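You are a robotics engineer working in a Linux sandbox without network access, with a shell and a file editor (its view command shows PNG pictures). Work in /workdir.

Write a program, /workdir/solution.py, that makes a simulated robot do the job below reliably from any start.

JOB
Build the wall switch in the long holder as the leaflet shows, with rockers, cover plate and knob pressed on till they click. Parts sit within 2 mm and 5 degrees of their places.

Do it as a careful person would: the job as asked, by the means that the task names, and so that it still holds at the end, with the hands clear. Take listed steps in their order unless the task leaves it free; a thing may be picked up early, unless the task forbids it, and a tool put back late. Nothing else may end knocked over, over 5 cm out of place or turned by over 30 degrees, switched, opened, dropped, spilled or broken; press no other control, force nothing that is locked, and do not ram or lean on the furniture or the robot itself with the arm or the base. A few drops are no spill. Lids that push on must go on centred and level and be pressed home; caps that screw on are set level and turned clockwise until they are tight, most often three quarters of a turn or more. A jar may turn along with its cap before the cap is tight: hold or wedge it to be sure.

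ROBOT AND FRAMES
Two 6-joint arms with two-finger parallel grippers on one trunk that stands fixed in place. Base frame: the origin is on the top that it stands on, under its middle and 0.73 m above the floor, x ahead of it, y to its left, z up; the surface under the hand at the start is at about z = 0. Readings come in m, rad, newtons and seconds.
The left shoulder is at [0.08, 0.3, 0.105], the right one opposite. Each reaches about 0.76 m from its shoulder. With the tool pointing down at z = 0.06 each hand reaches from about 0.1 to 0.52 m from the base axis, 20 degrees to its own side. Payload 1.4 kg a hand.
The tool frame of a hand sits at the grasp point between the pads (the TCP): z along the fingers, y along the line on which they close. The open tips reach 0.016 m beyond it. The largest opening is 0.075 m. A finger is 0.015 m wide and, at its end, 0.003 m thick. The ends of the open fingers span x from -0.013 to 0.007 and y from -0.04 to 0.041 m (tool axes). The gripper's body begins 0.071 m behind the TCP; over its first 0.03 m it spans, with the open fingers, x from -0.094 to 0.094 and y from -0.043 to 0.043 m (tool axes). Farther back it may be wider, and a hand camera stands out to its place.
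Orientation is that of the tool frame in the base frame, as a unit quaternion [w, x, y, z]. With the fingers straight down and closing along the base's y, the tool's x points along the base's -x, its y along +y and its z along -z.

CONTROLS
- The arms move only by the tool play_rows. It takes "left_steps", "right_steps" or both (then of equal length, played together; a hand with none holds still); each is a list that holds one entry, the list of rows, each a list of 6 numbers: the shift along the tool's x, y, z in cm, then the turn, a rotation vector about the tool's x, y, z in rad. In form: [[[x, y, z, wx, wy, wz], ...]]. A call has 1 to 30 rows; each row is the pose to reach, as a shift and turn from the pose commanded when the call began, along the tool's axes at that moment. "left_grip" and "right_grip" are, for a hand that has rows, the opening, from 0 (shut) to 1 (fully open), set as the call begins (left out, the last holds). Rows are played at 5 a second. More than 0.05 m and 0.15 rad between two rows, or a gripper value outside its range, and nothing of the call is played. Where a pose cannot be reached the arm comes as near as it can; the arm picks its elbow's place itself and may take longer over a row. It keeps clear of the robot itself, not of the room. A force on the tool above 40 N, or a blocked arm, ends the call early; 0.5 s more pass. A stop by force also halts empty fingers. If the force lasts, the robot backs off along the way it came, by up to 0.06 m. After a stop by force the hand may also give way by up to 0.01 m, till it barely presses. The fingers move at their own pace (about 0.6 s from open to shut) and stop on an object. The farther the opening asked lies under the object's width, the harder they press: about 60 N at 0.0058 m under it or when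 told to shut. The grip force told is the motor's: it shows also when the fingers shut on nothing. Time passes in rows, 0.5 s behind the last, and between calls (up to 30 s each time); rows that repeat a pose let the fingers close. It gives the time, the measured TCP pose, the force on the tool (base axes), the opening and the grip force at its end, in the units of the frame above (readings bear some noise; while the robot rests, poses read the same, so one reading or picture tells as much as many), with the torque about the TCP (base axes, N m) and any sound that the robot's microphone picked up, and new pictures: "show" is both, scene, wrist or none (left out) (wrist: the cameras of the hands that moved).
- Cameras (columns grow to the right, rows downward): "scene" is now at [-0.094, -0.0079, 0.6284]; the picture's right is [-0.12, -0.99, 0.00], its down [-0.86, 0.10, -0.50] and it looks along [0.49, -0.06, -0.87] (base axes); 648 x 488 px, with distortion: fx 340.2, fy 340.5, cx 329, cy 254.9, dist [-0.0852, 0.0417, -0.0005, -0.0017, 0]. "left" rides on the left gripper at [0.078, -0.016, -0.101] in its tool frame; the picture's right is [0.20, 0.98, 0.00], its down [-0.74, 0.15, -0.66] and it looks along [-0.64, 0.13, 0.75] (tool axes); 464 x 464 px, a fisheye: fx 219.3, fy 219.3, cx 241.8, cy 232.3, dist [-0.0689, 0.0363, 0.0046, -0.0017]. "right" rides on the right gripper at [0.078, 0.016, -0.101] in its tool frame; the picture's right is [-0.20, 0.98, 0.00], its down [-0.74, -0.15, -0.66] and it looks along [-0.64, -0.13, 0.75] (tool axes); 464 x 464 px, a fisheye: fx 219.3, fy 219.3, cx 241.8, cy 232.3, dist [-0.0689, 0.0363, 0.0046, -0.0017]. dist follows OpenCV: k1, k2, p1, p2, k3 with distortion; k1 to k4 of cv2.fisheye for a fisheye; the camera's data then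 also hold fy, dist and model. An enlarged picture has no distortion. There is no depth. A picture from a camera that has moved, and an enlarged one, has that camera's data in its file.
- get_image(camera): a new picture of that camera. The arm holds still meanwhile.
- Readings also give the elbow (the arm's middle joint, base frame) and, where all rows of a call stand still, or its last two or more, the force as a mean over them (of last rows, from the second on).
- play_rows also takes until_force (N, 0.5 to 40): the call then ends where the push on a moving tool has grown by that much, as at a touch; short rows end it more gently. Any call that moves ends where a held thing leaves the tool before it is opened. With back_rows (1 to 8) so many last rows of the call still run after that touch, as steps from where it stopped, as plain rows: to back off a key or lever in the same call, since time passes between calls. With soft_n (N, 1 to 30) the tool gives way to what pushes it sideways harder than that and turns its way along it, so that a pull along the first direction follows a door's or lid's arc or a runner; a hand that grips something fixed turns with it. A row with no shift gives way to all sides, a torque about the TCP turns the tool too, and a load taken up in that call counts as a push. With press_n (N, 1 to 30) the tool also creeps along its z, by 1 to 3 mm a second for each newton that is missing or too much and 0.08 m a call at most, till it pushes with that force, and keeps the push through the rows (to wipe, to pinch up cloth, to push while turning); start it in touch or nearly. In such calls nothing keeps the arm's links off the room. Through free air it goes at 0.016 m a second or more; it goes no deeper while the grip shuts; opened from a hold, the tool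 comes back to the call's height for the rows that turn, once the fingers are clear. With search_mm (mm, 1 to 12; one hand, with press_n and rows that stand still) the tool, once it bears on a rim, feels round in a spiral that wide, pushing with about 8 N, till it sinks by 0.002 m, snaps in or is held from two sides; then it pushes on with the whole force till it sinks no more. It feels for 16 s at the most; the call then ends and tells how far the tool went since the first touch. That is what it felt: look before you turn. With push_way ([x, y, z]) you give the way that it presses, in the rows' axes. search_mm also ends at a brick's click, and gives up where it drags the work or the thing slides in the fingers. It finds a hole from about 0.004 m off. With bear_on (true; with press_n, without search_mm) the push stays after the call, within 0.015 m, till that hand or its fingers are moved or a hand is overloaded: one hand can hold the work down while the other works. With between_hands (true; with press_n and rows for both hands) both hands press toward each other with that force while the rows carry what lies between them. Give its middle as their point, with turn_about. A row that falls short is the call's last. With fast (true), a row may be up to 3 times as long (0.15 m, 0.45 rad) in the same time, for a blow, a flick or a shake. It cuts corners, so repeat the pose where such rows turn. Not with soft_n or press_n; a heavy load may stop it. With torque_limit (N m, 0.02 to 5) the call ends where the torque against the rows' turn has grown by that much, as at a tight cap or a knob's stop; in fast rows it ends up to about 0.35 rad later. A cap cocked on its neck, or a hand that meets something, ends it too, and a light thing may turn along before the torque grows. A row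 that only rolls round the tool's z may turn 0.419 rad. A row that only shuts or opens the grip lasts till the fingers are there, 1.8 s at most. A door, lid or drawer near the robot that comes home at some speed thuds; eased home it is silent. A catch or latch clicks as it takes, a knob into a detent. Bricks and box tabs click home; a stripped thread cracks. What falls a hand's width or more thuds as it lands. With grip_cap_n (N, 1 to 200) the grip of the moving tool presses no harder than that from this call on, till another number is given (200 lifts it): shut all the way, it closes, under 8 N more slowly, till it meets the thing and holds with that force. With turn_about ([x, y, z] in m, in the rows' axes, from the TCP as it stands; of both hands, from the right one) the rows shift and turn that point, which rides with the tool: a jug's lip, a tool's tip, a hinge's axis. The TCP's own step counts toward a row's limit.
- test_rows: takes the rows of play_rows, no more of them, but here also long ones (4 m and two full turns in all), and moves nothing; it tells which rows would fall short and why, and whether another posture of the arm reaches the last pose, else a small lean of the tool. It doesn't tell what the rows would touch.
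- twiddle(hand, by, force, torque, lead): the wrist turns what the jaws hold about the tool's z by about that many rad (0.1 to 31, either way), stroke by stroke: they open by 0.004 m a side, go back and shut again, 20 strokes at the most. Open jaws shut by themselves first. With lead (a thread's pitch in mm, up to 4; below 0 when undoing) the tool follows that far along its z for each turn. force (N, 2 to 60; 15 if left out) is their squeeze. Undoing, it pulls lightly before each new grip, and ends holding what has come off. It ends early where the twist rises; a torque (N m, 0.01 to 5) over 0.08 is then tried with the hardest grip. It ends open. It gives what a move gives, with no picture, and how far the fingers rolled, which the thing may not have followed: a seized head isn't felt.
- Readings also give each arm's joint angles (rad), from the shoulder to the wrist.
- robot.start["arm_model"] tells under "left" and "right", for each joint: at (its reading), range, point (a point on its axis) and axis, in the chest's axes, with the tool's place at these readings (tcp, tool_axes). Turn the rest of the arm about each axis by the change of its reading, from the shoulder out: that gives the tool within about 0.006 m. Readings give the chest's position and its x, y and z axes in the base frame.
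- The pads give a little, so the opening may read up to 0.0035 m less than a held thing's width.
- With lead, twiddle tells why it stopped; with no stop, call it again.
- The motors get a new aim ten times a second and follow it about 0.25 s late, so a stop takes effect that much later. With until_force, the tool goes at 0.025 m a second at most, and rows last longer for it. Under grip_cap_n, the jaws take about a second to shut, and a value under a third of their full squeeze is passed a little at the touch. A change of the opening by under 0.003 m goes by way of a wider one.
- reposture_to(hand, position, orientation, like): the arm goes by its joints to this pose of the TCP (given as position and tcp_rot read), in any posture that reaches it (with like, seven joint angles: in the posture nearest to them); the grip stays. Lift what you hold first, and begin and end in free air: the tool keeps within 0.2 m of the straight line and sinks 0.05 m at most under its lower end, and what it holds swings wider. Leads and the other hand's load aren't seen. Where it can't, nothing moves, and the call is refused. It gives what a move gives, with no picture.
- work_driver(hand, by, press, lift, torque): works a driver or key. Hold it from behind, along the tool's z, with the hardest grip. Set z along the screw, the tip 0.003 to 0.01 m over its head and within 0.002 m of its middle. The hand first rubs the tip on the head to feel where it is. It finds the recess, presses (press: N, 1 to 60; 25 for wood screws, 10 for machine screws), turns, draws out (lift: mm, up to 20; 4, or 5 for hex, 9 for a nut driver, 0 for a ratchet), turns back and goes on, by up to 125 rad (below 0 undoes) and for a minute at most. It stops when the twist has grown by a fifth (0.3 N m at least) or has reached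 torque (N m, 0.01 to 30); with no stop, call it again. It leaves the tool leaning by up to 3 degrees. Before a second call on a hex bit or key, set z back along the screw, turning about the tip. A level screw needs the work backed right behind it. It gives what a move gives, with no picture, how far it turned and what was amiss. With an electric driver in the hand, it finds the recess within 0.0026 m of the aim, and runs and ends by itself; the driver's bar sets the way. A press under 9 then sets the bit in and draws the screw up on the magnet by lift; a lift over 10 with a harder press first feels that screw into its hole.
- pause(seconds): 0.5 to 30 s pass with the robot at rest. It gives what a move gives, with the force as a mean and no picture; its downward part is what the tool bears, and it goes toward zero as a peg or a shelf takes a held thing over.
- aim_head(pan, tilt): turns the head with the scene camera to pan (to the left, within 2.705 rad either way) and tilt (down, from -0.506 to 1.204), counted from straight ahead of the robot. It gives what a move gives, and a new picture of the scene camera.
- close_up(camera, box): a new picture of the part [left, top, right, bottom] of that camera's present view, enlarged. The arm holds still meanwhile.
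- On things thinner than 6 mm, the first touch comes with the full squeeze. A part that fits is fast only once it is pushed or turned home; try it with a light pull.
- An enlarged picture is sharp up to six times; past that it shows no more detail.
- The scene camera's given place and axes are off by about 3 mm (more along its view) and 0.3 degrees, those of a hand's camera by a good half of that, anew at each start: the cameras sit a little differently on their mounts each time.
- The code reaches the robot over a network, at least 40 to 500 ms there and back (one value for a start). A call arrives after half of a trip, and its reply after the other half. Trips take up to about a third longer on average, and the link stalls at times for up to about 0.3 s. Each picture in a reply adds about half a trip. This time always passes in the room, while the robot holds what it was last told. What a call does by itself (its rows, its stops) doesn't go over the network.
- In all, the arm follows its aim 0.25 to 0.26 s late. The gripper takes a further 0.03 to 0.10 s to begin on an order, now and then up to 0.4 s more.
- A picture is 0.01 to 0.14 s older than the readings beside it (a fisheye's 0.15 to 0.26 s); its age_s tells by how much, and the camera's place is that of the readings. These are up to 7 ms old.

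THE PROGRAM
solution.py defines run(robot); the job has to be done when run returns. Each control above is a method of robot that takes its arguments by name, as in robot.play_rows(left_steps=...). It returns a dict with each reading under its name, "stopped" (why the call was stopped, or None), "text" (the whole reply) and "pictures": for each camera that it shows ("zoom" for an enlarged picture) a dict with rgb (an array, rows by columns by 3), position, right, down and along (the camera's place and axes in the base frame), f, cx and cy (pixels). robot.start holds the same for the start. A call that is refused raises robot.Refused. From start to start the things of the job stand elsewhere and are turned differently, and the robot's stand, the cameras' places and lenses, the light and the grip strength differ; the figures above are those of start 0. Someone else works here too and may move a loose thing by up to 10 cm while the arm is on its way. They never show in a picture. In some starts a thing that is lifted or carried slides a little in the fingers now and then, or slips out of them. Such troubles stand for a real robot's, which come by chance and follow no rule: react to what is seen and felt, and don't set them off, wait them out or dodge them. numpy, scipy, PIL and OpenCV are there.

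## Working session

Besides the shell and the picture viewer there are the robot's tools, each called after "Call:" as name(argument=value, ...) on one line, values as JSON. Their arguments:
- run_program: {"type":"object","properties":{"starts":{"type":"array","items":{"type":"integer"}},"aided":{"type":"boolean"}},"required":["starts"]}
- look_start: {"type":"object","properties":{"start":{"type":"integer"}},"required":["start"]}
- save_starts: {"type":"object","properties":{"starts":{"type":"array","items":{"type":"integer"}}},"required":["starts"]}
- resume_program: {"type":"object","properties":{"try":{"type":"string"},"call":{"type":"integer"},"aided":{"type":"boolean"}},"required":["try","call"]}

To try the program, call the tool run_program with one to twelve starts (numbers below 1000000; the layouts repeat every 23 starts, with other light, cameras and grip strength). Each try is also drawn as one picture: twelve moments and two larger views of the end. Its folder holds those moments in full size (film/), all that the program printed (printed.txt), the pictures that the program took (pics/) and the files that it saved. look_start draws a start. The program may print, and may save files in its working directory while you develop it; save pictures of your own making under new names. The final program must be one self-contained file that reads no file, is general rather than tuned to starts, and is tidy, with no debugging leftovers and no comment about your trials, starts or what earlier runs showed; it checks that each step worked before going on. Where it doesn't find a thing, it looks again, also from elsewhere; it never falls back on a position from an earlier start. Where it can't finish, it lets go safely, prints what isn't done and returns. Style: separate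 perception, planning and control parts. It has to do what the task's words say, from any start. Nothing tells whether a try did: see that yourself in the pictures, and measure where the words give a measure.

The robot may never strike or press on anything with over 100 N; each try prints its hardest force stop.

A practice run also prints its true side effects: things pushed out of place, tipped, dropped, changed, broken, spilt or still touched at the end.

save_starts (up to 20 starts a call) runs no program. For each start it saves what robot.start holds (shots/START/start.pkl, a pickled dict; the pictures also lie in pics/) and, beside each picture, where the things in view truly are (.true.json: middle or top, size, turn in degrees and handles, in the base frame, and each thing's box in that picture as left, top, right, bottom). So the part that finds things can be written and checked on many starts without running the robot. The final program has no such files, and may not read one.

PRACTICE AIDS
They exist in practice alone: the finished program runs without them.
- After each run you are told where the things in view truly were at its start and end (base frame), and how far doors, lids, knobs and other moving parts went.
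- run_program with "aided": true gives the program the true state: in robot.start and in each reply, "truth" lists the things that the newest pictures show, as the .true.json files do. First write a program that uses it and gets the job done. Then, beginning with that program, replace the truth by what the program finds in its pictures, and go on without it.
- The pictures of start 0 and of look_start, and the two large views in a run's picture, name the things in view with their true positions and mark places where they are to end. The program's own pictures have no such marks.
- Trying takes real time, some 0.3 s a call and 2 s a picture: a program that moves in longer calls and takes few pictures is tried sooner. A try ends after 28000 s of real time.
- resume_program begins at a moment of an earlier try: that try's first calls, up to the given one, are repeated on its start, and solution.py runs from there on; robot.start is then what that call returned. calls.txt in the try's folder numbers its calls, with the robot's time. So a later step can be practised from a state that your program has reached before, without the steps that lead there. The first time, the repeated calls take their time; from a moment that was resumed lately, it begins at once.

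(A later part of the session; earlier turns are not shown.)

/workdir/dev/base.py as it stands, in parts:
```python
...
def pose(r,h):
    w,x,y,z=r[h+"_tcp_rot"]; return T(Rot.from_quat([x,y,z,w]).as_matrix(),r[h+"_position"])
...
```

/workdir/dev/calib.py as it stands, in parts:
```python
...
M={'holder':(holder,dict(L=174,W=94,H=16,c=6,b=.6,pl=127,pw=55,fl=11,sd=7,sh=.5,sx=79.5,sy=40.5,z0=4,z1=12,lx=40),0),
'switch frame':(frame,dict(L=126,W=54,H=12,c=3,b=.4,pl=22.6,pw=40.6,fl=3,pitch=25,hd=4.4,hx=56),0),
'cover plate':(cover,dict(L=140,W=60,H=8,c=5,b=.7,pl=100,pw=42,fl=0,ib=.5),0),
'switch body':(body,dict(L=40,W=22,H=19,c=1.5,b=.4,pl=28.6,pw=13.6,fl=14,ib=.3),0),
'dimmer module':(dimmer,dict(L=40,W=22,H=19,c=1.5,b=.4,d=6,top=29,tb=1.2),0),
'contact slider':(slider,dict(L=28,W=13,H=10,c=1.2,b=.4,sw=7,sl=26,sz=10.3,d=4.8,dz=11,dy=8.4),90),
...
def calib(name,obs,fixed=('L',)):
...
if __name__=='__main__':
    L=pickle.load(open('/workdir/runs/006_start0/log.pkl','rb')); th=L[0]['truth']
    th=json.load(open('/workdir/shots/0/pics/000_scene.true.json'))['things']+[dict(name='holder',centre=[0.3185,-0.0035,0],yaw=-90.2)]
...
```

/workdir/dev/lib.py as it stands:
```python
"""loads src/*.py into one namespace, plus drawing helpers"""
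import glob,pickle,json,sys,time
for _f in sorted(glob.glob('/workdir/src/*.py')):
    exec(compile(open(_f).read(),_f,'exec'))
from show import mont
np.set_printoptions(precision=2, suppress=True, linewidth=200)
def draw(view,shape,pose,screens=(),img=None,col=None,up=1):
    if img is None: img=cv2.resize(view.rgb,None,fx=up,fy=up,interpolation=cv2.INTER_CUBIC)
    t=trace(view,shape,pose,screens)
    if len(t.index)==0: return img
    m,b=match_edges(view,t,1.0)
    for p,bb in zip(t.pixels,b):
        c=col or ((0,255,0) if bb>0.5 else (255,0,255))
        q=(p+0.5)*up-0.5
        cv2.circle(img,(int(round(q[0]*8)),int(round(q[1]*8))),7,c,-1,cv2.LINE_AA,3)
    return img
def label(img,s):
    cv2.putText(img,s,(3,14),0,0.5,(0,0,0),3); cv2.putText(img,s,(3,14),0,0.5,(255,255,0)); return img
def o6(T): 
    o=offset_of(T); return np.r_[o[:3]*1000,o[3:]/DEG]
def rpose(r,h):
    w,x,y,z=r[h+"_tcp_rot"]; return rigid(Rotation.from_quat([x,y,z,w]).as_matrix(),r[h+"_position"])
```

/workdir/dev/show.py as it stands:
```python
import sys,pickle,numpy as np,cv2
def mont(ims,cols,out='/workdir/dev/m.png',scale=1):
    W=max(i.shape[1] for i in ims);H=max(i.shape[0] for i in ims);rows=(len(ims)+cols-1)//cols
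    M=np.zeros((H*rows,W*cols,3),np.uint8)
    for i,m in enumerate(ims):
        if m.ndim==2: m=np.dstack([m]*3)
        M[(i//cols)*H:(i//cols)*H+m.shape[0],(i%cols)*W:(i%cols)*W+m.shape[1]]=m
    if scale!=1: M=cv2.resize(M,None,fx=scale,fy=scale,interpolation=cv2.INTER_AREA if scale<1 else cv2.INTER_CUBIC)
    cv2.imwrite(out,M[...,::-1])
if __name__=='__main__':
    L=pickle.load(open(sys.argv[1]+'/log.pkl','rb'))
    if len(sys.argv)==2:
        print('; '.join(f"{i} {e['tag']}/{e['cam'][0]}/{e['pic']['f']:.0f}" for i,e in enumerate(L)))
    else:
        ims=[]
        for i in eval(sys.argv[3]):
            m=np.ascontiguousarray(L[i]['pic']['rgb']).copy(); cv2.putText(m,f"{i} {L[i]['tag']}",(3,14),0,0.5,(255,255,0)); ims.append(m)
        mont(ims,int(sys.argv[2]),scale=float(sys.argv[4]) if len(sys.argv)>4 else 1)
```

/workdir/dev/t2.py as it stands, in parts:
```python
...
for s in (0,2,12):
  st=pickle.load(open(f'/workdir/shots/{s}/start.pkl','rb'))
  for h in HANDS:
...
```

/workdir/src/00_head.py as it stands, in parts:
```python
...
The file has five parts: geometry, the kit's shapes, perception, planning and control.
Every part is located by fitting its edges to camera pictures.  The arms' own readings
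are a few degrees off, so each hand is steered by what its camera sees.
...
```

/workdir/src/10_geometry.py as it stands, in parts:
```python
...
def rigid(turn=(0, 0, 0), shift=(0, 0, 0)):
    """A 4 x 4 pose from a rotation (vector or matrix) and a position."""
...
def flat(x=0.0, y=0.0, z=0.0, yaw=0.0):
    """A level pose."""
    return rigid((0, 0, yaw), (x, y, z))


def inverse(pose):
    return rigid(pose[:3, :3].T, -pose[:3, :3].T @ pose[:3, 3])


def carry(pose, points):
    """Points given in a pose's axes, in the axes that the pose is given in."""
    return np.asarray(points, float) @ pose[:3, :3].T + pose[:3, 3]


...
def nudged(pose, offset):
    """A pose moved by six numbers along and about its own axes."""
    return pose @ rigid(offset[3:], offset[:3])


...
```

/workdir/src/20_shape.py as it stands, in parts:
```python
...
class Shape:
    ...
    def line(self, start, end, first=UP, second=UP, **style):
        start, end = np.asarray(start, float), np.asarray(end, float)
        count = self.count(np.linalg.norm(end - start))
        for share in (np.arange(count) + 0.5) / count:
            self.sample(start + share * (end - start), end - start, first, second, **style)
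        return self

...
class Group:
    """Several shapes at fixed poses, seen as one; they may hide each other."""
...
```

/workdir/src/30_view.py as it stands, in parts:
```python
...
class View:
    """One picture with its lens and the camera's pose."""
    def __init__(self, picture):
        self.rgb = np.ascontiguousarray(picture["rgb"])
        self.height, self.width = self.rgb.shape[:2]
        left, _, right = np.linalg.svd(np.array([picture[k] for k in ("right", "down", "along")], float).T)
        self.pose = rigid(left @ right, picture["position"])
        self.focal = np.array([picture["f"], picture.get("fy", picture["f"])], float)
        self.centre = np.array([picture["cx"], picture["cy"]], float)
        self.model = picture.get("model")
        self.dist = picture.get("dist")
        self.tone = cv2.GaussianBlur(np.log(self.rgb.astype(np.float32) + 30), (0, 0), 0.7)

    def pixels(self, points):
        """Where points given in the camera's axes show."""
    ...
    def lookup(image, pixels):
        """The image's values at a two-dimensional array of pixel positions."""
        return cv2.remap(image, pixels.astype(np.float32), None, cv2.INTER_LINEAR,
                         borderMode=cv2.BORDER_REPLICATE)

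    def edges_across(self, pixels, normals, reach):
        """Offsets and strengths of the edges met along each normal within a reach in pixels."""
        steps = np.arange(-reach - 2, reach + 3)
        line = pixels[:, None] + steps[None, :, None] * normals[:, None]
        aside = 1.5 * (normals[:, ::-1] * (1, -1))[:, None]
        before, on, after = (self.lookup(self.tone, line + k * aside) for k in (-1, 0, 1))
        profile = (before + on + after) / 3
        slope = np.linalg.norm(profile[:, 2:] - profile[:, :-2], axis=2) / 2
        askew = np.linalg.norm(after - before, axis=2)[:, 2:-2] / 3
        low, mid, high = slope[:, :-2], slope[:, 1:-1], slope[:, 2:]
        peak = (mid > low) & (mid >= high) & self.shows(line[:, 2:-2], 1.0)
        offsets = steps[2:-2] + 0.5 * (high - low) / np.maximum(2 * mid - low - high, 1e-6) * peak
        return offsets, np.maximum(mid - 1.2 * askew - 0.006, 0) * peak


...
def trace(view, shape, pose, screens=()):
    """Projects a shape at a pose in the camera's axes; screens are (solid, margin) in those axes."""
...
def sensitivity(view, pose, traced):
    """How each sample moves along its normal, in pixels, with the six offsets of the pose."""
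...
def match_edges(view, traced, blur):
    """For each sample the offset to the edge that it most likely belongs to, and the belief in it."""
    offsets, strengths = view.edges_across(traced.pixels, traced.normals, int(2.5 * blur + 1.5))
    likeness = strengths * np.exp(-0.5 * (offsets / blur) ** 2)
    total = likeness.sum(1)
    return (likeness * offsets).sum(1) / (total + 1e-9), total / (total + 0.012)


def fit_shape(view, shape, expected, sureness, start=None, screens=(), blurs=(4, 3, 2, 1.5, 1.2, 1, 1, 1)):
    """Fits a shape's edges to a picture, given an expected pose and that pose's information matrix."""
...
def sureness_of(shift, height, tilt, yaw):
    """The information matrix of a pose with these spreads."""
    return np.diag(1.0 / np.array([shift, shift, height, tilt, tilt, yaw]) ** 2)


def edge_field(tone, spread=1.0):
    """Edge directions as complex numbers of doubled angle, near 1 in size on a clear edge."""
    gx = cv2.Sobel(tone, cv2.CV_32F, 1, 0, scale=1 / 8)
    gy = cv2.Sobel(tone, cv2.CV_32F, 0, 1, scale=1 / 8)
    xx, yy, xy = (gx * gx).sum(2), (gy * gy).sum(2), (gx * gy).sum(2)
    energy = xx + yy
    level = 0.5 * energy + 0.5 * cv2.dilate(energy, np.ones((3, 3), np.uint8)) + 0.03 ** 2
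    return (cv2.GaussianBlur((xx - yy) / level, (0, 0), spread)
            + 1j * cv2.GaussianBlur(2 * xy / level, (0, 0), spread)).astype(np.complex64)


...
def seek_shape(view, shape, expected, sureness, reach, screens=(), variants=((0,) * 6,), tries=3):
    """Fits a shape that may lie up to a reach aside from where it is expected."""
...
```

```bash
cd /workdir; d=$(ls -d runs/* | tail -1); head -20 $d/printed.txt | sed 's/  */ /g'; python3 dev/show.py $d 4 "[1,2,4,8,11,12,13,14]"
```

```text
plain mean [ 0.49 0.17 0.09 0. -0.01 -0.04] sd [0.4 0.82 0.4 0.26 0.28 0.28] q mean [-0.68 -1.74 2.68 -0.71 -0.32 -1.72] sd [2.66 3.72 3.86 5.99 3.62 5.64]
plain+wait mean [ 0.58 0.34 0.42 -0.07 0.08 0.19] sd [0.76 0.92 0.77 0.26 0.25 0.15] q mean [-0.7 -0.56 2.43 -0.07 -0.02 2.16] sd [1.77 3.43 2.2 3.19 4.4 3.98]
dither mean [ 0.06 -0.15 0.11 -0.03 0.03 0.04] sd [0.81 0.35 0.6 0.14 0.14 0.12] q mean [-0.56 0.38 -0.73 0.51 0.34 -0.11] sd [1.7 3.15 3.2 2.19 2.01 2.63]
dither2 mean [ 0.01 -0.15 0.36 0. 0.06 0.11] sd [0.34 0.63 0.32 0.09 0.14 0.13] q mean [-0.24 1.31 0.1 -0.89 0.73 1.26] sd [1.62 1.85 1.62 1.37 1.47 2.15]
drop6 mean [ 0.49 0.59 -0.21 -0.04 0.12 -0.09] sd [0.75 0.81 0.22 0.21 0.13 0.21] q mean [ 0.63 -2.32 1.72 1.94 0.88 -1. ] sd [1.58 2.61 3.54 2.99 3.28 3.32]
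drop2 mean [ 0.89 0.16 -0.36 -0.11 0.19 -0.03] sd [0.7 0.48 0.51 0.11 0.18 0.24] q mean [-0.85 0.35 -1.09 5.14 1.93 -1.85] sd [1.44 2.25 4.05 2.75 3.23 4.85]
22 cmd-meas [-0.46 -0.39 0.1 0.29 -0.14 0.39] pos [ 269.4 -140. 22.1] [0.4, -0.9, 0.3] [0.08, -0.07, 0.98] None
19 cmd-meas [-0.1 -0.35 0.8 0.25 -0.03 0.39] pos [ 269.7 -139.8 19.8] [0.6, -0.1, 1.4] [0.14, 0.16, 0.88] None
17 cmd-meas [-0.33 -0.55 1.7 0.25 -0.03 0.39] pos [ 269.4 -139.8 18.7] [-0.2, -0.1, 1.8] [-0.4, -0.18, 1.27] None
15 cmd-meas [-0.15 -0.15 2.5 0.36 0.01 0.35] pos [ 269.8 -140. 17.5] [0.0, 0.9, 2.2] [-0.47, 0.18, 1.5] None
13 cmd-meas [-0.58 -0.11 3.2 0.29 -0.14 0.35] pos [ 269.5 -140.3 16.2] [1.2, 1.1, 6.1] [1.21, 1.43, 6.45] None
11 cmd-meas [-0.79 -0.17 4.8 0.25 -0.03 0.35] pos [ 269.3 -140.4 15.8] [3.0, 2.7, 11.8] [2.46, 2.04, 12.34] None
9 cmd-meas [-1. 0.05 6.3 0.29 -0.14 0.35] pos [ 269.3 -140.7 15.3] [2.6, 2.5, 18.5] [1.95, 2.3, 18.17] None
7 cmd-meas [-1.25 -0.3 7.9 0.29 -0.14 0.35] pos [ 268.9 -140.6 14.9] [1.7, 1.7, 23.0] [1.04, 0.69, 23.58] None
y2 cmd-meas [-2.71 0.66 7.09 -0.03 -0.25 0.35] pos [ 267.1 -140.7 14.1] [2.9, 1.1, 22.6] [2.81, 0.94, 23.71] None
y4 cmd-meas [-2.14 2.04 7.57 -0.54 -0.2 0.49] pos [ 267.1 -139.8 14.6] [2.6, 1.3, 22.6] [2.71, 0.65, 23.36] None
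y8 cmd-meas [-2.7 5.72 7.23 -1.66 -0.12 0.6 ] pos [ 266.4 -139.8 14.4] [3.9, 0.3, 22.9] [4.06, 0.06, 22.9] None
y12 cmd-meas [-1.87 9.22 7.46 -2.75 -0.15 1. ] pos [ 266.7 -138.7 14.9] [4.3, -1.8, 22.6] [4.51, -1.33, 22.99] None
up cmd-meas [-0.78 -0.01 -1.5 -0.51 0.06 -0.38] pos [ 269.4 -140.5 28.5] [-0.4, 0.0, -1.9] None None
['clock: 132.9', 'right_position: [0.27, -0.141, 0.0163]', 'right_tcp_rot: [0.003, -0.339, 0.941, -0.005]', 'right_wrist_force: [0.0, 0.0, 0.0]', 'right_ft_torque: [-0.02, -0.05, -0.02]', 'right_grip_width: 0.0', 'right_gripper_force: 45.7', 'right_joint angles: [0.66, 0.222, 0.0, 2.021, 0.897, 1.581, -0.031]', 'right_elbow: [0.1217, -0.2519, 0.3651]', "right joints allow a turn about the tool's z of: [2.094, -2.094]", 'head pan, tilt: [-0.12, 1.049]', "stopped in row 7 (right hand): the force on the tool changed by as much as was asked; the commanded pose now lies on the row's line, as far along as the tool got"]
```

View /workdir/dev/m.png

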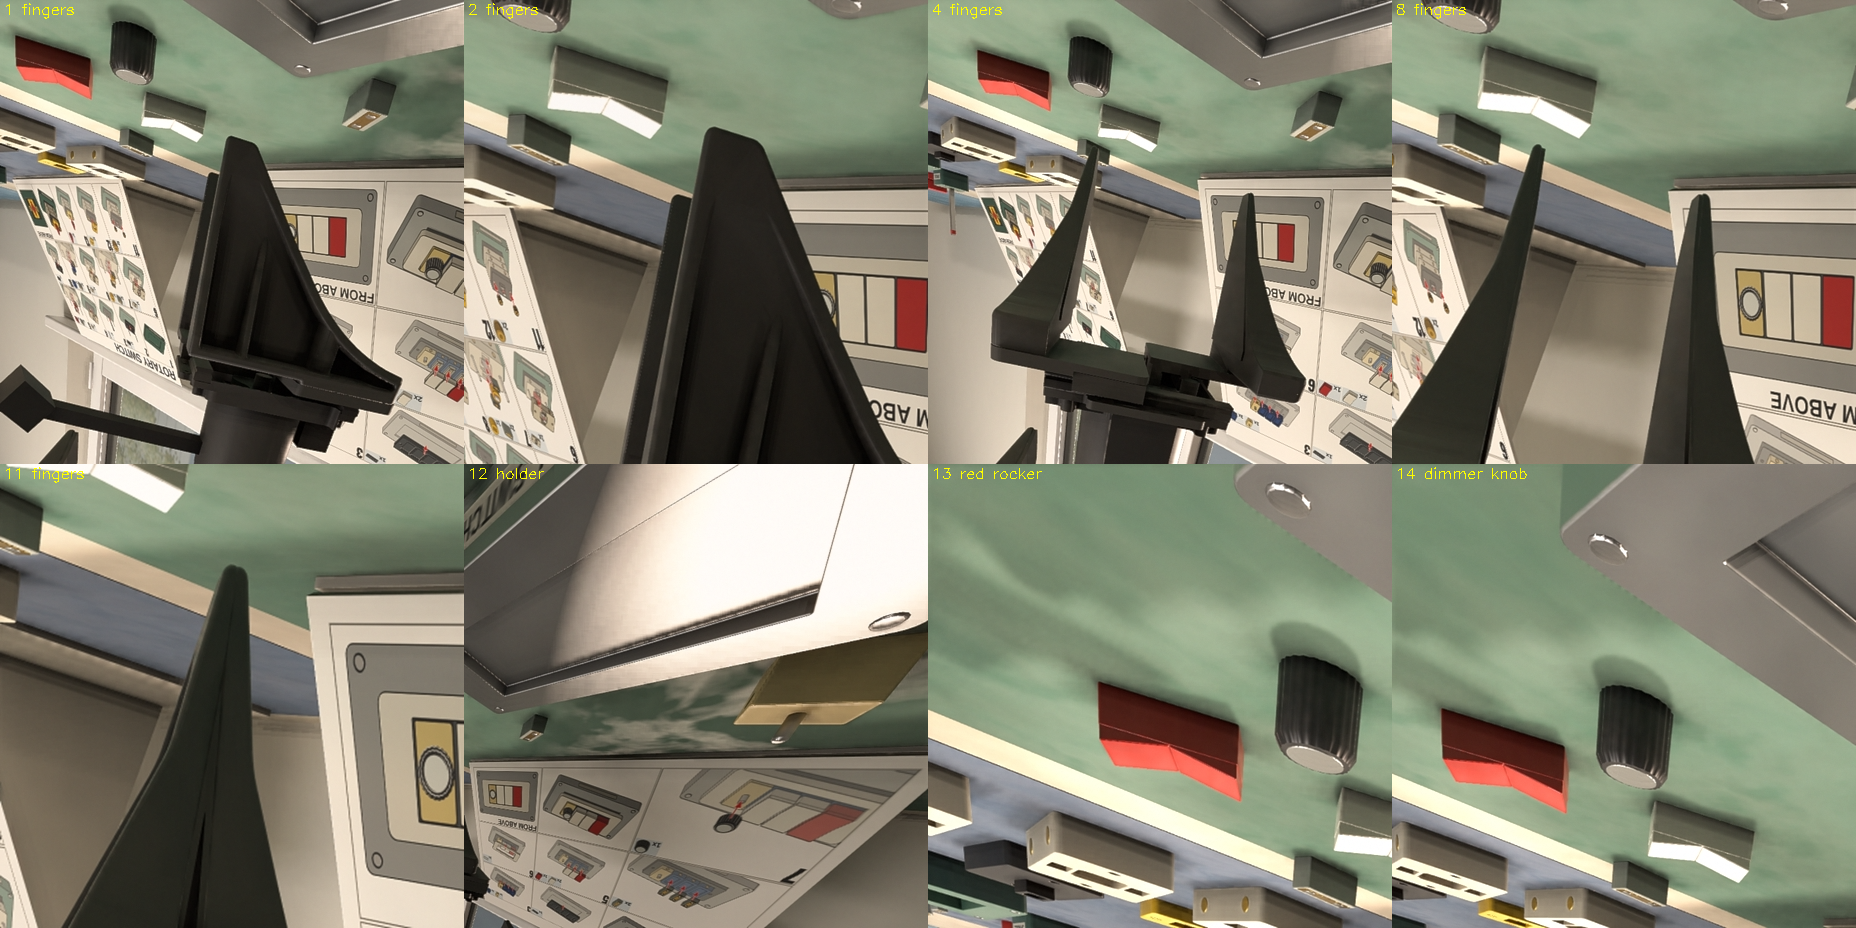

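```bash
cd /workdir/dev; cat > t1.py <<'EOF'
from lib import *
L=pickle.load(open('/workdir/runs/007_start0/log.pkl','rb'))
ims=[]
def rect(i,f,u0,u1,v0,v1,s):
    v=View(L[i]['pic']); U,V=np.meshgrid(np.arange(u0,u1,1/s),np.arange(v0,v1,1/s))
    P=carry(inverse(v.pose)@rpose(L[i]['read'],'right'),np.dstack(f(U,V))*MM)
    m=(255*(View.lookup(v.rgb,v.pixels(P))/255)**0.6).astype(np.uint8); o=m.copy()
    for k in range(u0,u1,10): cv2.line(o,((k-u0)*s,0),((k-u0)*s,9999),(255,255,0)); cv2.putText(m,str(k),((k-u0)*s,10),0,.35,(255,0,0))
    for k in range(v0,v1,10): cv2.line(o,(0,(k-v0)*s),(9999,(k-v0)*s),(255,255,0)); cv2.putText(m,str(k),(0,(k-v0)*s),0,.35,(255,0,0))
    ims.append(cv2.addWeighted(m,.8,o,.2,0))
rect(1,lambda U,V:(U,0*U+39,V),-110,40,-110,30,4)
rect(2,lambda U,V:(U,0*U+39,V),-40,20,-30,30,10)
rect(4,lambda U,V:(0*U-5,U,V),-70,80,-110,30,4)
mont(ims,3)
# own camera: tip positions
L=pickle.load(open('/workdir/runs/006_start0/log.pkl','rb'))
for i,pts in ((69,[(139,165),(305,135)]),(70,[(179,158),(262,143)]),(71,[(220,149)])):
    v=View(L[i]['pic']); C=inverse(rpose(L[i]['read'],'right'))@v.pose
    for p in pts:
        d=C[:3,:3]@np.r_[(np.array(p)-v.centre)/v.focal,1]; print(L[i]['read']['right_grip_width'],(C[:3,3]+d*(0.016-C[2,3])/d[2])*1000)
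for s in range(0,23,3):
    st=pickle.load(open(f'/workdir/shots/{s}/start.pkl','rb'))
    print([ (o6(inverse(rpose(st,h))@View(st['pictures'][h]).pose).round(1).tolist(),st['pictures'][h]['f']) for h in HANDS],st['pictures']['scene']['f'])
EOF
python3 t1.py
```

```text
0.04 [  7.18 -19.23  16.  ]
0.04 [ 7.36 21.78 16.  ]
0.0199 [ 7.3  -8.89 16.  ]
0.0199 [ 7.32 11.61 16.  ]
0.0001 [ 7.71  1.43 16.  ]
[([77.7, -15.3, -101.3, -34.3, -28.0, 74.8], 219.3), ([79.2, 16.4, -101.1, -29.4, -36.3, 96.8], 219.3)] 340.2
[([78.0, -17.0, -101.2, -34.4, -28.1, 74.7], 219.3), ([76.3, 15.4, -101.2, -29.4, -36.3, 96.8], 219.3)] 299.1
[([78.1, -15.4, -101.5, -34.3, -28.0, 74.7], 219.3), ([78.7, 15.8, -101.3, -29.4, -36.2, 96.7], 219.3)] 346.1
[([77.1, -17.2, -101.3, -34.4, -28.0, 74.7], 219.3), ([76.0, 16.3, -101.5, -29.4, -36.2, 96.8], 219.3)] 283.5
[([78.5, -15.8, -101.9, -34.3, -28.1, 74.8], 219.3), ([78.0, 15.0, -101.4, -29.4, -36.2, 97.0], 219.3)] 298.6
[([77.2, -17.3, -101.4, -34.4, -27.9, 74.7], 219.3), ([76.3, 15.9, -101.3, -29.4, -36.2, 96.8], 219.3)] 281.1
[([78.9, -16.3, -101.6, -34.4, -27.9, 74.8], 219.3), ([78.0, 14.2, -101.3, -29.5, -36.2, 96.8], 219.3)] 289.3
[([78.0, -14.8, -101.9, -34.3, -27.9, 74.9], 219.3), ([79.5, 16.5, -101.5, -29.5, -36.2, 97.0], 219.3)] 363.5
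```

View /workdir/dev/m.png

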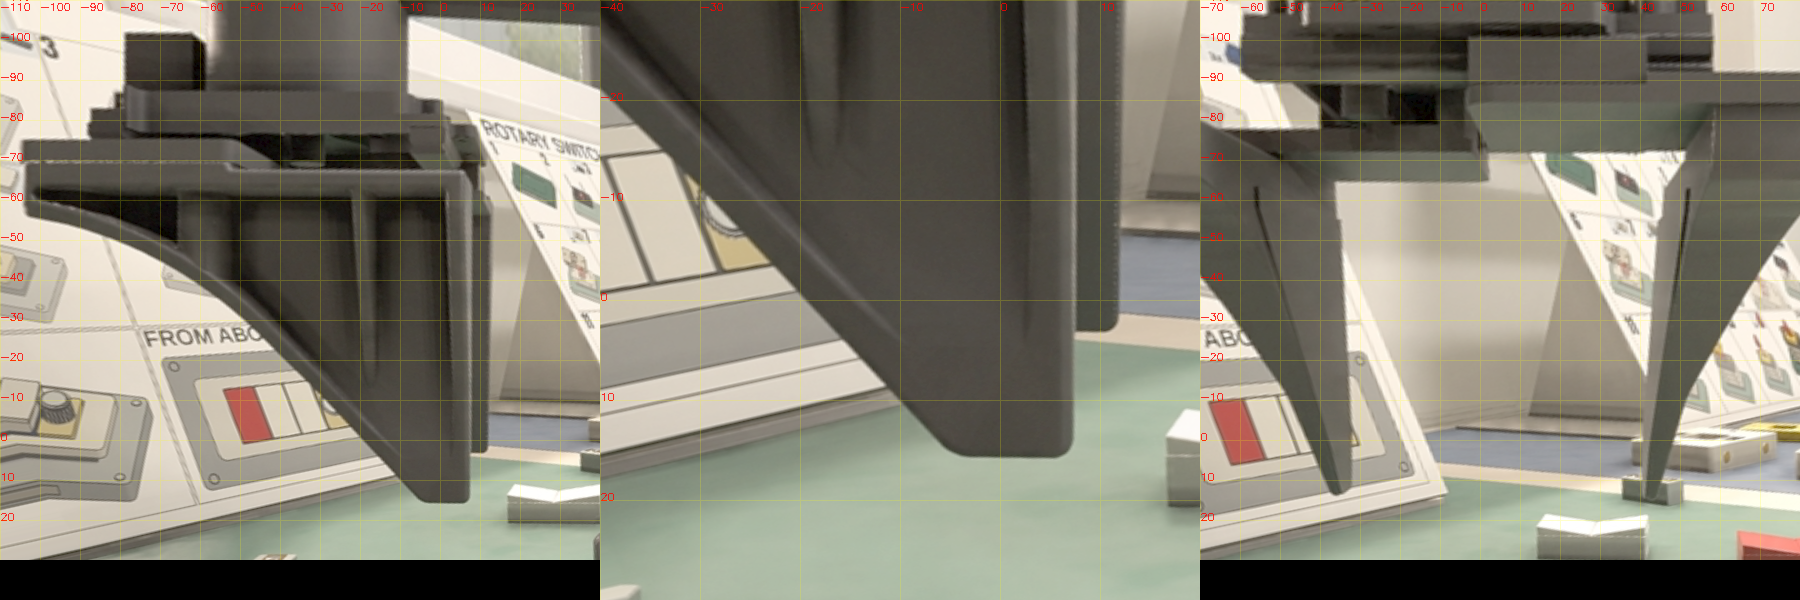

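```bash
cd /workdir/dev; cat > calib2.py <<'EOF'
from calib import *
L=pickle.load(open('/workdir/runs/006_start0/log.pkl','rb')); L7=pickle.load(open('/workdir/runs/007_start0/log.pkl','rb'))
th=json.load(open('/workdir/shots/0/pics/000_scene.true.json'))['things'][:13]+[dict(name='holder',centre=[0.3185,-0.0035,0],yaw=-90.2)]
M['holder'][1].update(L=174.6,W=95,fl=12); M['rocker'][1].update(tw=22.6,tl=39.4,H=12.2,M=9.1,g=0.01); M['contact slider'][1].update(sw=6.3,sz=10.6,c=.8,b=.2)
M['dimmer knob'][1].update(L=20.6,D=20.8,D0=20.6,H=12.5,d=14.8,dz=15.3)
key=lambda n:'rocker' if 'rocker' in n else n
SH={n:f(p) for n,(f,p,_) in M.items()}
W=[]
for t,e in zip(th,L):
    v=View(e['pic']); n=key(t['name']); P=flat(*t['centre'][:2],0,(t['yaw']+M[n][2])*DEG)
    W.append(v.pose@seek_shape(v,SH[n],inverse(v.pose)@P,sureness_of(.01,1e-5,1e-4,.1),0.01).pose)
fulls=[(i,e) for i,e in enumerate(L) if e['tag'].endswith('full')]+[(100+i,e) for i,e in enumerate(L7) if i==9]
cams={}
for rnd in range(4):
    G=Group([(SH[key(t['name'])],w,1) for t,w in zip(th,W) if t['name'] not in('dimmer knob','holder')])
    for i,e in fulls:
        v=View(e['pic']); S=sureness_of(.02,.02,.1,.1)
        if rnd==0:
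            c=v.pose[:3,3]*(1,1,0); g=(rigid(np.array([1,-1.5,-1.5])*DEG,c+(.001,.004,.001)) if e['cam']=='right' else rigid(np.array([.3,-.8,-.3])*DEG,c+(.004,-.001,-.001)))@rigid(shift=-c)
            cams[i]=max((fit_shape(v,G,inverse(v.pose),S,inverse(nudged(g@v.pose,np.random.normal(0,1,6)*([.002]*3+[.015]*3))),(),(5,4,3,3,2,2,1.5,1,1)) for _ in range(4)),key=lambda f:f.support)
        cams[i]=fit_shape(v,G,inverse(v.pose),S,cams[i].pose,(),(1.5,1,1,.8,.8))
    for k,t in enumerate(th):
        A=sureness_of(.002,1e-6,1e-5,.01); b=np.zeros(6)
        for i,e in fulls:
            v=View(e['pic']); P=cams[i].pose@W[k]; tr=trace(v,SH[key(t['name'])],P)
            if len(tr.index)<10 or P[1,3]/P[2,3]>0.1 or P[2,3]>0.2: continue
            m,bel=match_edges(v,tr,1); J=sensitivity(v,P,tr); w=tr.weights*bel/4; A=A+J.T@(J*w[:,None]); b+=J.T@(w*m)
        W[k]=nudged(W[k],np.linalg.solve(A,b))
print([round(c.support,2) for c in cams.values()])
ims=[]
for name,k,extra in (('holder',13,[12]),('dimmer knob',12,[13,14]),('rocker',8,[13,14])):
    obs=[dict(view=View(L[i+1]['pic']),exp=cams[i].pose@W[k]) for i,e in fulls if e['tag'].endswith(name+' full')]+[dict(view=View(L7[j]['pic']),exp=cams[109].pose@W[k]) for j in extra]
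    if name=='holder': obs+=[dict(view=View(e['pic']),exp=cams[i].pose@W[k]) for i,e in fulls if i in(50,52,54,32,36,109)]
    for o in obs: o['S']=sureness_of(.0004,.0003,.003,.005)
    v=View(L[k]['pic']); obs.append(dict(view=v,exp=inverse(v.pose)@W[k],S=sureness_of(.003,.003,.005,.01)))
    s=calib(name,obs,())
    for o in obs: print('   %.2f'%o['fit'].support,o6(inverse(o['exp'])@o['fit'].pose))
EOF
time python3 calib2.py
```

```text
[0.78, 0.59, 0.5, 0.43, 0.72, 0.69, 0.68, 0.56, 0.59, 0.67, 0.65, 0.66, 0.75, 0.59, 0.77, 0.52, 0.68, 0.87, 0.94, 0.76, 0.68, 0.76, 0.58, 0.42, 0.66, 0.5, 0.68, 0.72]
holder L=175.72(0.20) W=95.71(0.15) H=15.56(0.14) c=5.46(0.60) b=0.00(0.17) pl=127.92(0.17) pw=55.06(0.11) fl=11.37(0.19) sd=6.87(0.23) sh=0.53(0.21) sx=80.02(0.17) sy=40.80(0.18) z0=3.26(0.28) z1=11.84(0.24) lx=40.42(0.45)
   0.82 [-0.26  0.33  0.19  0.02  0.01  0.07]
   0.89 [-0.09  0.06  0.18 -0.01  0.07 -0.07]
   0.84 [-0.09 -0.22  0.12 -0.15  0.06  0.  ]
   0.77 [ 0.15  0.19  0.28 -0.17  0.03 -0.14]
   0.85 [ 0.14  0.38 -0.02  0.01  0.04  0.05]
   0.83 [-0.06  0.26  0.24 -0.02 -0.    0.09]
   0.94 [-0.21  0.18  0.09  0.01 -0.1   0.05]
   0.87 [-0.21  0.18  0.01 -0.03 -0.01 -0.05]
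   0.58 [ 0.1  -0.02  0.1   0.    0.01  0.02]
   0.86 [-0.14  0.21  0.1  -0.01  0.02  0.08]
   0.82 [-0.13  0.19 -0.35  0.02 -0.    0.02]
   0.55 [ 0.23 -0.28  0.11  0.01  0.01  0.05]
   0.92 [ 0.03 -0.08 -0.01  0.   -0.02 -0.01]
   0.97 [-0.03  0.33 -0.62  0.17  0.09  0.14]
dimmer knob L=21.32(0.10) D=21.67(0.12) D0=21.03(0.15) H=10.91(0.12) b=0.30(0.20) d=15.17(0.06) dz=15.40(0.10)
   0.72 [ 0.12  0.35  0.04 -0.01  0.02 -0.  ]
   0.77 [ 0.5  -0.23  0.17  0.04  0.01  0.  ]
   0.74 [ 0.37 -0.6   0.05  0.07 -0.01 -0.  ]
   0.69 [ 0.37 -0.73  0.31  0.02  0.01  0.  ]
   0.70 [ 0.39 -0.76  0.33  0.02  0.01  0.  ]
   0.76 [ 0.22  0.48  0.72 -0.16 -0.01 -0.  ]
rocker L=40.00(0.16) W=23.26(0.15) H=12.51(0.11) M=9.42(0.10) c=1.04(0.31) b=0.38(0.18) tw=22.68(0.11) tl=39.55(0.13) g=0.00(0.05)
   1.00 [-0.68 -0.45  0.12  0.03 -0.08 -0.02]
   0.99 [ 0.02 -0.41  0.01  0.06 -0.06  0.18]
   0.97 [ 0.44  0.11  0.34 -0.06 -0.06 -0.1 ]
   0.92 [-0.38 -0.83  0.59  0.07  0.05  0.03]
   0.92 [-0.38 -0.82  0.61  0.08  0.05  0.02]
   1.00 [-1.34 -0.8  -2.16  0.21 -0.05  0.07]
real	0m34.848s
user	0m34.720s
sys	0m0.261s
```

```bash
cd /workdir; python3 - <<'EOF'
import re
p='src/30_view.py'; s=open(p).read()
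s=s.replace("cv2.GaussianBlur(np.log(self.rgb.astype(np.float32) + 30), (0, 0), 0.7)","cv2.GaussianBlur(self.rgb.astype(np.float32), (0, 0), 0.7)")
s=s.replace("""        askew = np.linalg.norm(after - before, axis=2)[:, 2:-2] / 3
""","""        level = profile[:, 2:-2] + 30
        contrast = np.linalg.norm((profile[:, 3:-1] - profile[:, 1:-3]) / level, axis=2) / 2
        askew = np.linalg.norm((after - before)[:, 2:-2] / level, axis=2) / 3
""")
s=s.replace("np.maximum(mid - 1.2 * askew - 0.006, 0)","np.maximum(contrast - 1.2 * askew - 0.006, 0)")
s=s.replace("""    gx = cv2.Sobel(tone, cv2.CV_32F, 1, 0, scale=1 / 8)
    gy = cv2.Sobel(tone, cv2.CV_32F, 0, 1, scale=1 / 8)""","""    gx = cv2.Sobel(tone, cv2.CV_32F, 1, 0, scale=1 / 8) / (tone + 30)
    gy = cv2.Sobel(tone, cv2.CV_32F, 0, 1, scale=1 / 8) / (tone + 30)""")
open(p,'w').write(s)
EOF
cd dev; sed -i "s/^    ims=\[\]$/    ims=[]/" calib.py; python3 calib.py | grep -v '^  '; python3 calib2.py | grep -v '^  '
cat > t1.py <<'EOF'
from lib import *
import json
from scipy.optimize import least_squares
p=json.load(open('/workdir/runs/003_start0/pics/001_zoom.json')); p['rgb']=cv2.imread('/workdir/runs/003_start0/pics/001_zoom.png')[...,::-1]; v=View(p)
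px=np.array([[741-648,1447-976],[1213-648,1419-976],[1245-648,1009-976],[671-648,1032-976]])
def cs(x):
    P=flat(x[0],x[1],0.003,x[2])@rigid((x[3],0,0)); return P,np.array([[-x[4]/2,0,0],[x[4]/2,0,0],[x[4]/2,x[5],0],[-x[4]/2,x[5],0]])
r=least_squares(lambda x:(v.pixels(carry(inverse(v.pose)@cs(x)[0],cs(x)[1]))-px).ravel(),[.53,-.08,-1.6,1.1,.4,.3]); print(r.x*[1000,1000,1/DEG,1/DEG,1000,1000],r.fun)
P=cs(r.x)[0]; s=2
U,V=np.meshgrid(np.arange(-220,220,1/s),np.arange(320,-20,-1/s))
m=View.lookup(v.rgb,v.pixels(carry(inverse(v.pose)@P,np.dstack([U,V,0*U])*MM))).mean(2)
for prof,ax in ((np.percentile(m[130:620],85,0),U[0]),(np.percentile(m[:,60:820],85,1),V[:,0])):
    d=cv2.GaussianBlur(prof[None],(0,0),6)[0]-prof
    print([float(ax[i]) for i in range(1,len(d)-1) if d[i]>8 and d[i]>=d[i-1] and d[i]>d[i+1]])
for e in pickle.load(open('/workdir/runs/007_start0/log.pkl','rb')):
    for t in e['truth']:
        if 'leaf' in t['name']: k=t
print(k)
EOF
python3 t1.py
```

```text
holder L=174.94(0.68) W=95.36(0.42) H=15.23(0.28) c=5.65(0.70) b=0.20(0.20) pl=127.44(0.51) pw=54.69(0.26) fl=11.97(0.35) sd=6.82(0.26) sh=0.58(0.34) sx=79.59(0.36) sy=40.60(0.26) z0=3.06(0.40) z1=11.91(0.41) lx=40.15(0.50)
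switch frame W=54.07(0.13) H=11.74(0.35) c=3.37(0.60) b=0.11(0.21) pl=22.71(0.07) pw=40.67(0.12) fl=2.92(0.43) pitch=24.95(0.04) hd=4.18(0.23) hx=55.89(0.17)
cover plate W=60.11(0.20) H=7.22(0.24) c=5.41(0.65) b=0.59(0.20) pl=100.17(0.20) pw=41.86(0.19) fl=0.30(0.32) ib=0.37(0.21)
switch body W=21.97(0.06) H=19.20(0.18) c=1.56(0.18) b=0.43(0.15) pl=28.84(0.13) pw=13.81(0.10) fl=14.19(0.22) ib=0.50(0.18)
dimmer module W=22.06(0.09) H=18.73(0.23) c=1.42(0.24) b=0.33(0.20) d=5.85(0.16) top=28.35(0.84) tb=1.39(1.14)
contact slider W=12.85(0.07) H=10.55(0.19) c=0.69(0.21) b=0.25(0.15) sw=6.86(0.06) sl=26.10(0.13) sz=10.45(0.17) d=4.87(0.10) dz=10.98(0.20) dy=8.45(0.08)
rocker W=23.32(0.20) H=12.38(0.23) M=9.11(0.22) c=1.11(0.31) b=0.17(0.21) tw=22.51(0.15) tl=39.44(0.19) g=0.00(0.04)
dimmer knob D=20.29(0.15) D0=19.89(0.27) H=12.26(0.33) b=0.23(0.21) d=14.29(0.09) dz=15.31(0.32)
[0.79, 0.58, 0.49, 0.44, 0.73, 0.69, 0.67, 0.56, 0.59, 0.66, 0.66, 0.66, 0.75, 0.57, 0.78, 0.55, 0.71, 0.87, 0.94, 0.8, 0.69, 0.76, 0.58, 0.45, 0.67, 0.5, 0.68, 0.74]
holder L=175.57(0.20) W=95.63(0.15) H=15.63(0.14) c=5.41(0.60) b=0.00(0.17) pl=127.92(0.17) pw=55.11(0.11) fl=11.31(0.19) sd=6.88(0.23) sh=0.49(0.21) sx=79.99(0.18) sy=40.77(0.18) z0=3.35(0.28) z1=11.86(0.24) lx=40.37(0.45)
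dimmer knob L=21.37(0.10) D=21.71(0.12) D0=21.07(0.15) H=10.91(0.12) b=0.32(0.20) d=15.15(0.06) dz=15.40(0.10)
rocker L=40.08(0.15) W=23.22(0.15) H=12.59(0.11) M=9.39(0.10) c=0.85(0.30) b=0.28(0.18) tw=22.65(0.11) tl=39.64(0.13) g=0.00(0.05)
[524.12 -79.74 -92.29  59.52 423.71 303.81] [-0.33 -0.07 -0.21  0.11  0.16 -0.45  0.28  0.41]
[-213.0, -203.0, -67.5, 67.5, 202.5]
[305.0, 273.0, 185.5, 184.0, 96.5, 95.5, 8.5, -1.5]
{'name': 'wall switch leaflet', 'centre': [0.615, -0.084, 0.133], 'size': [0.42, 0.193, 0.265], 'yaw': -92.0, 'tilt': 0, 'foot_top_z': [0.0, 0.265]}
```

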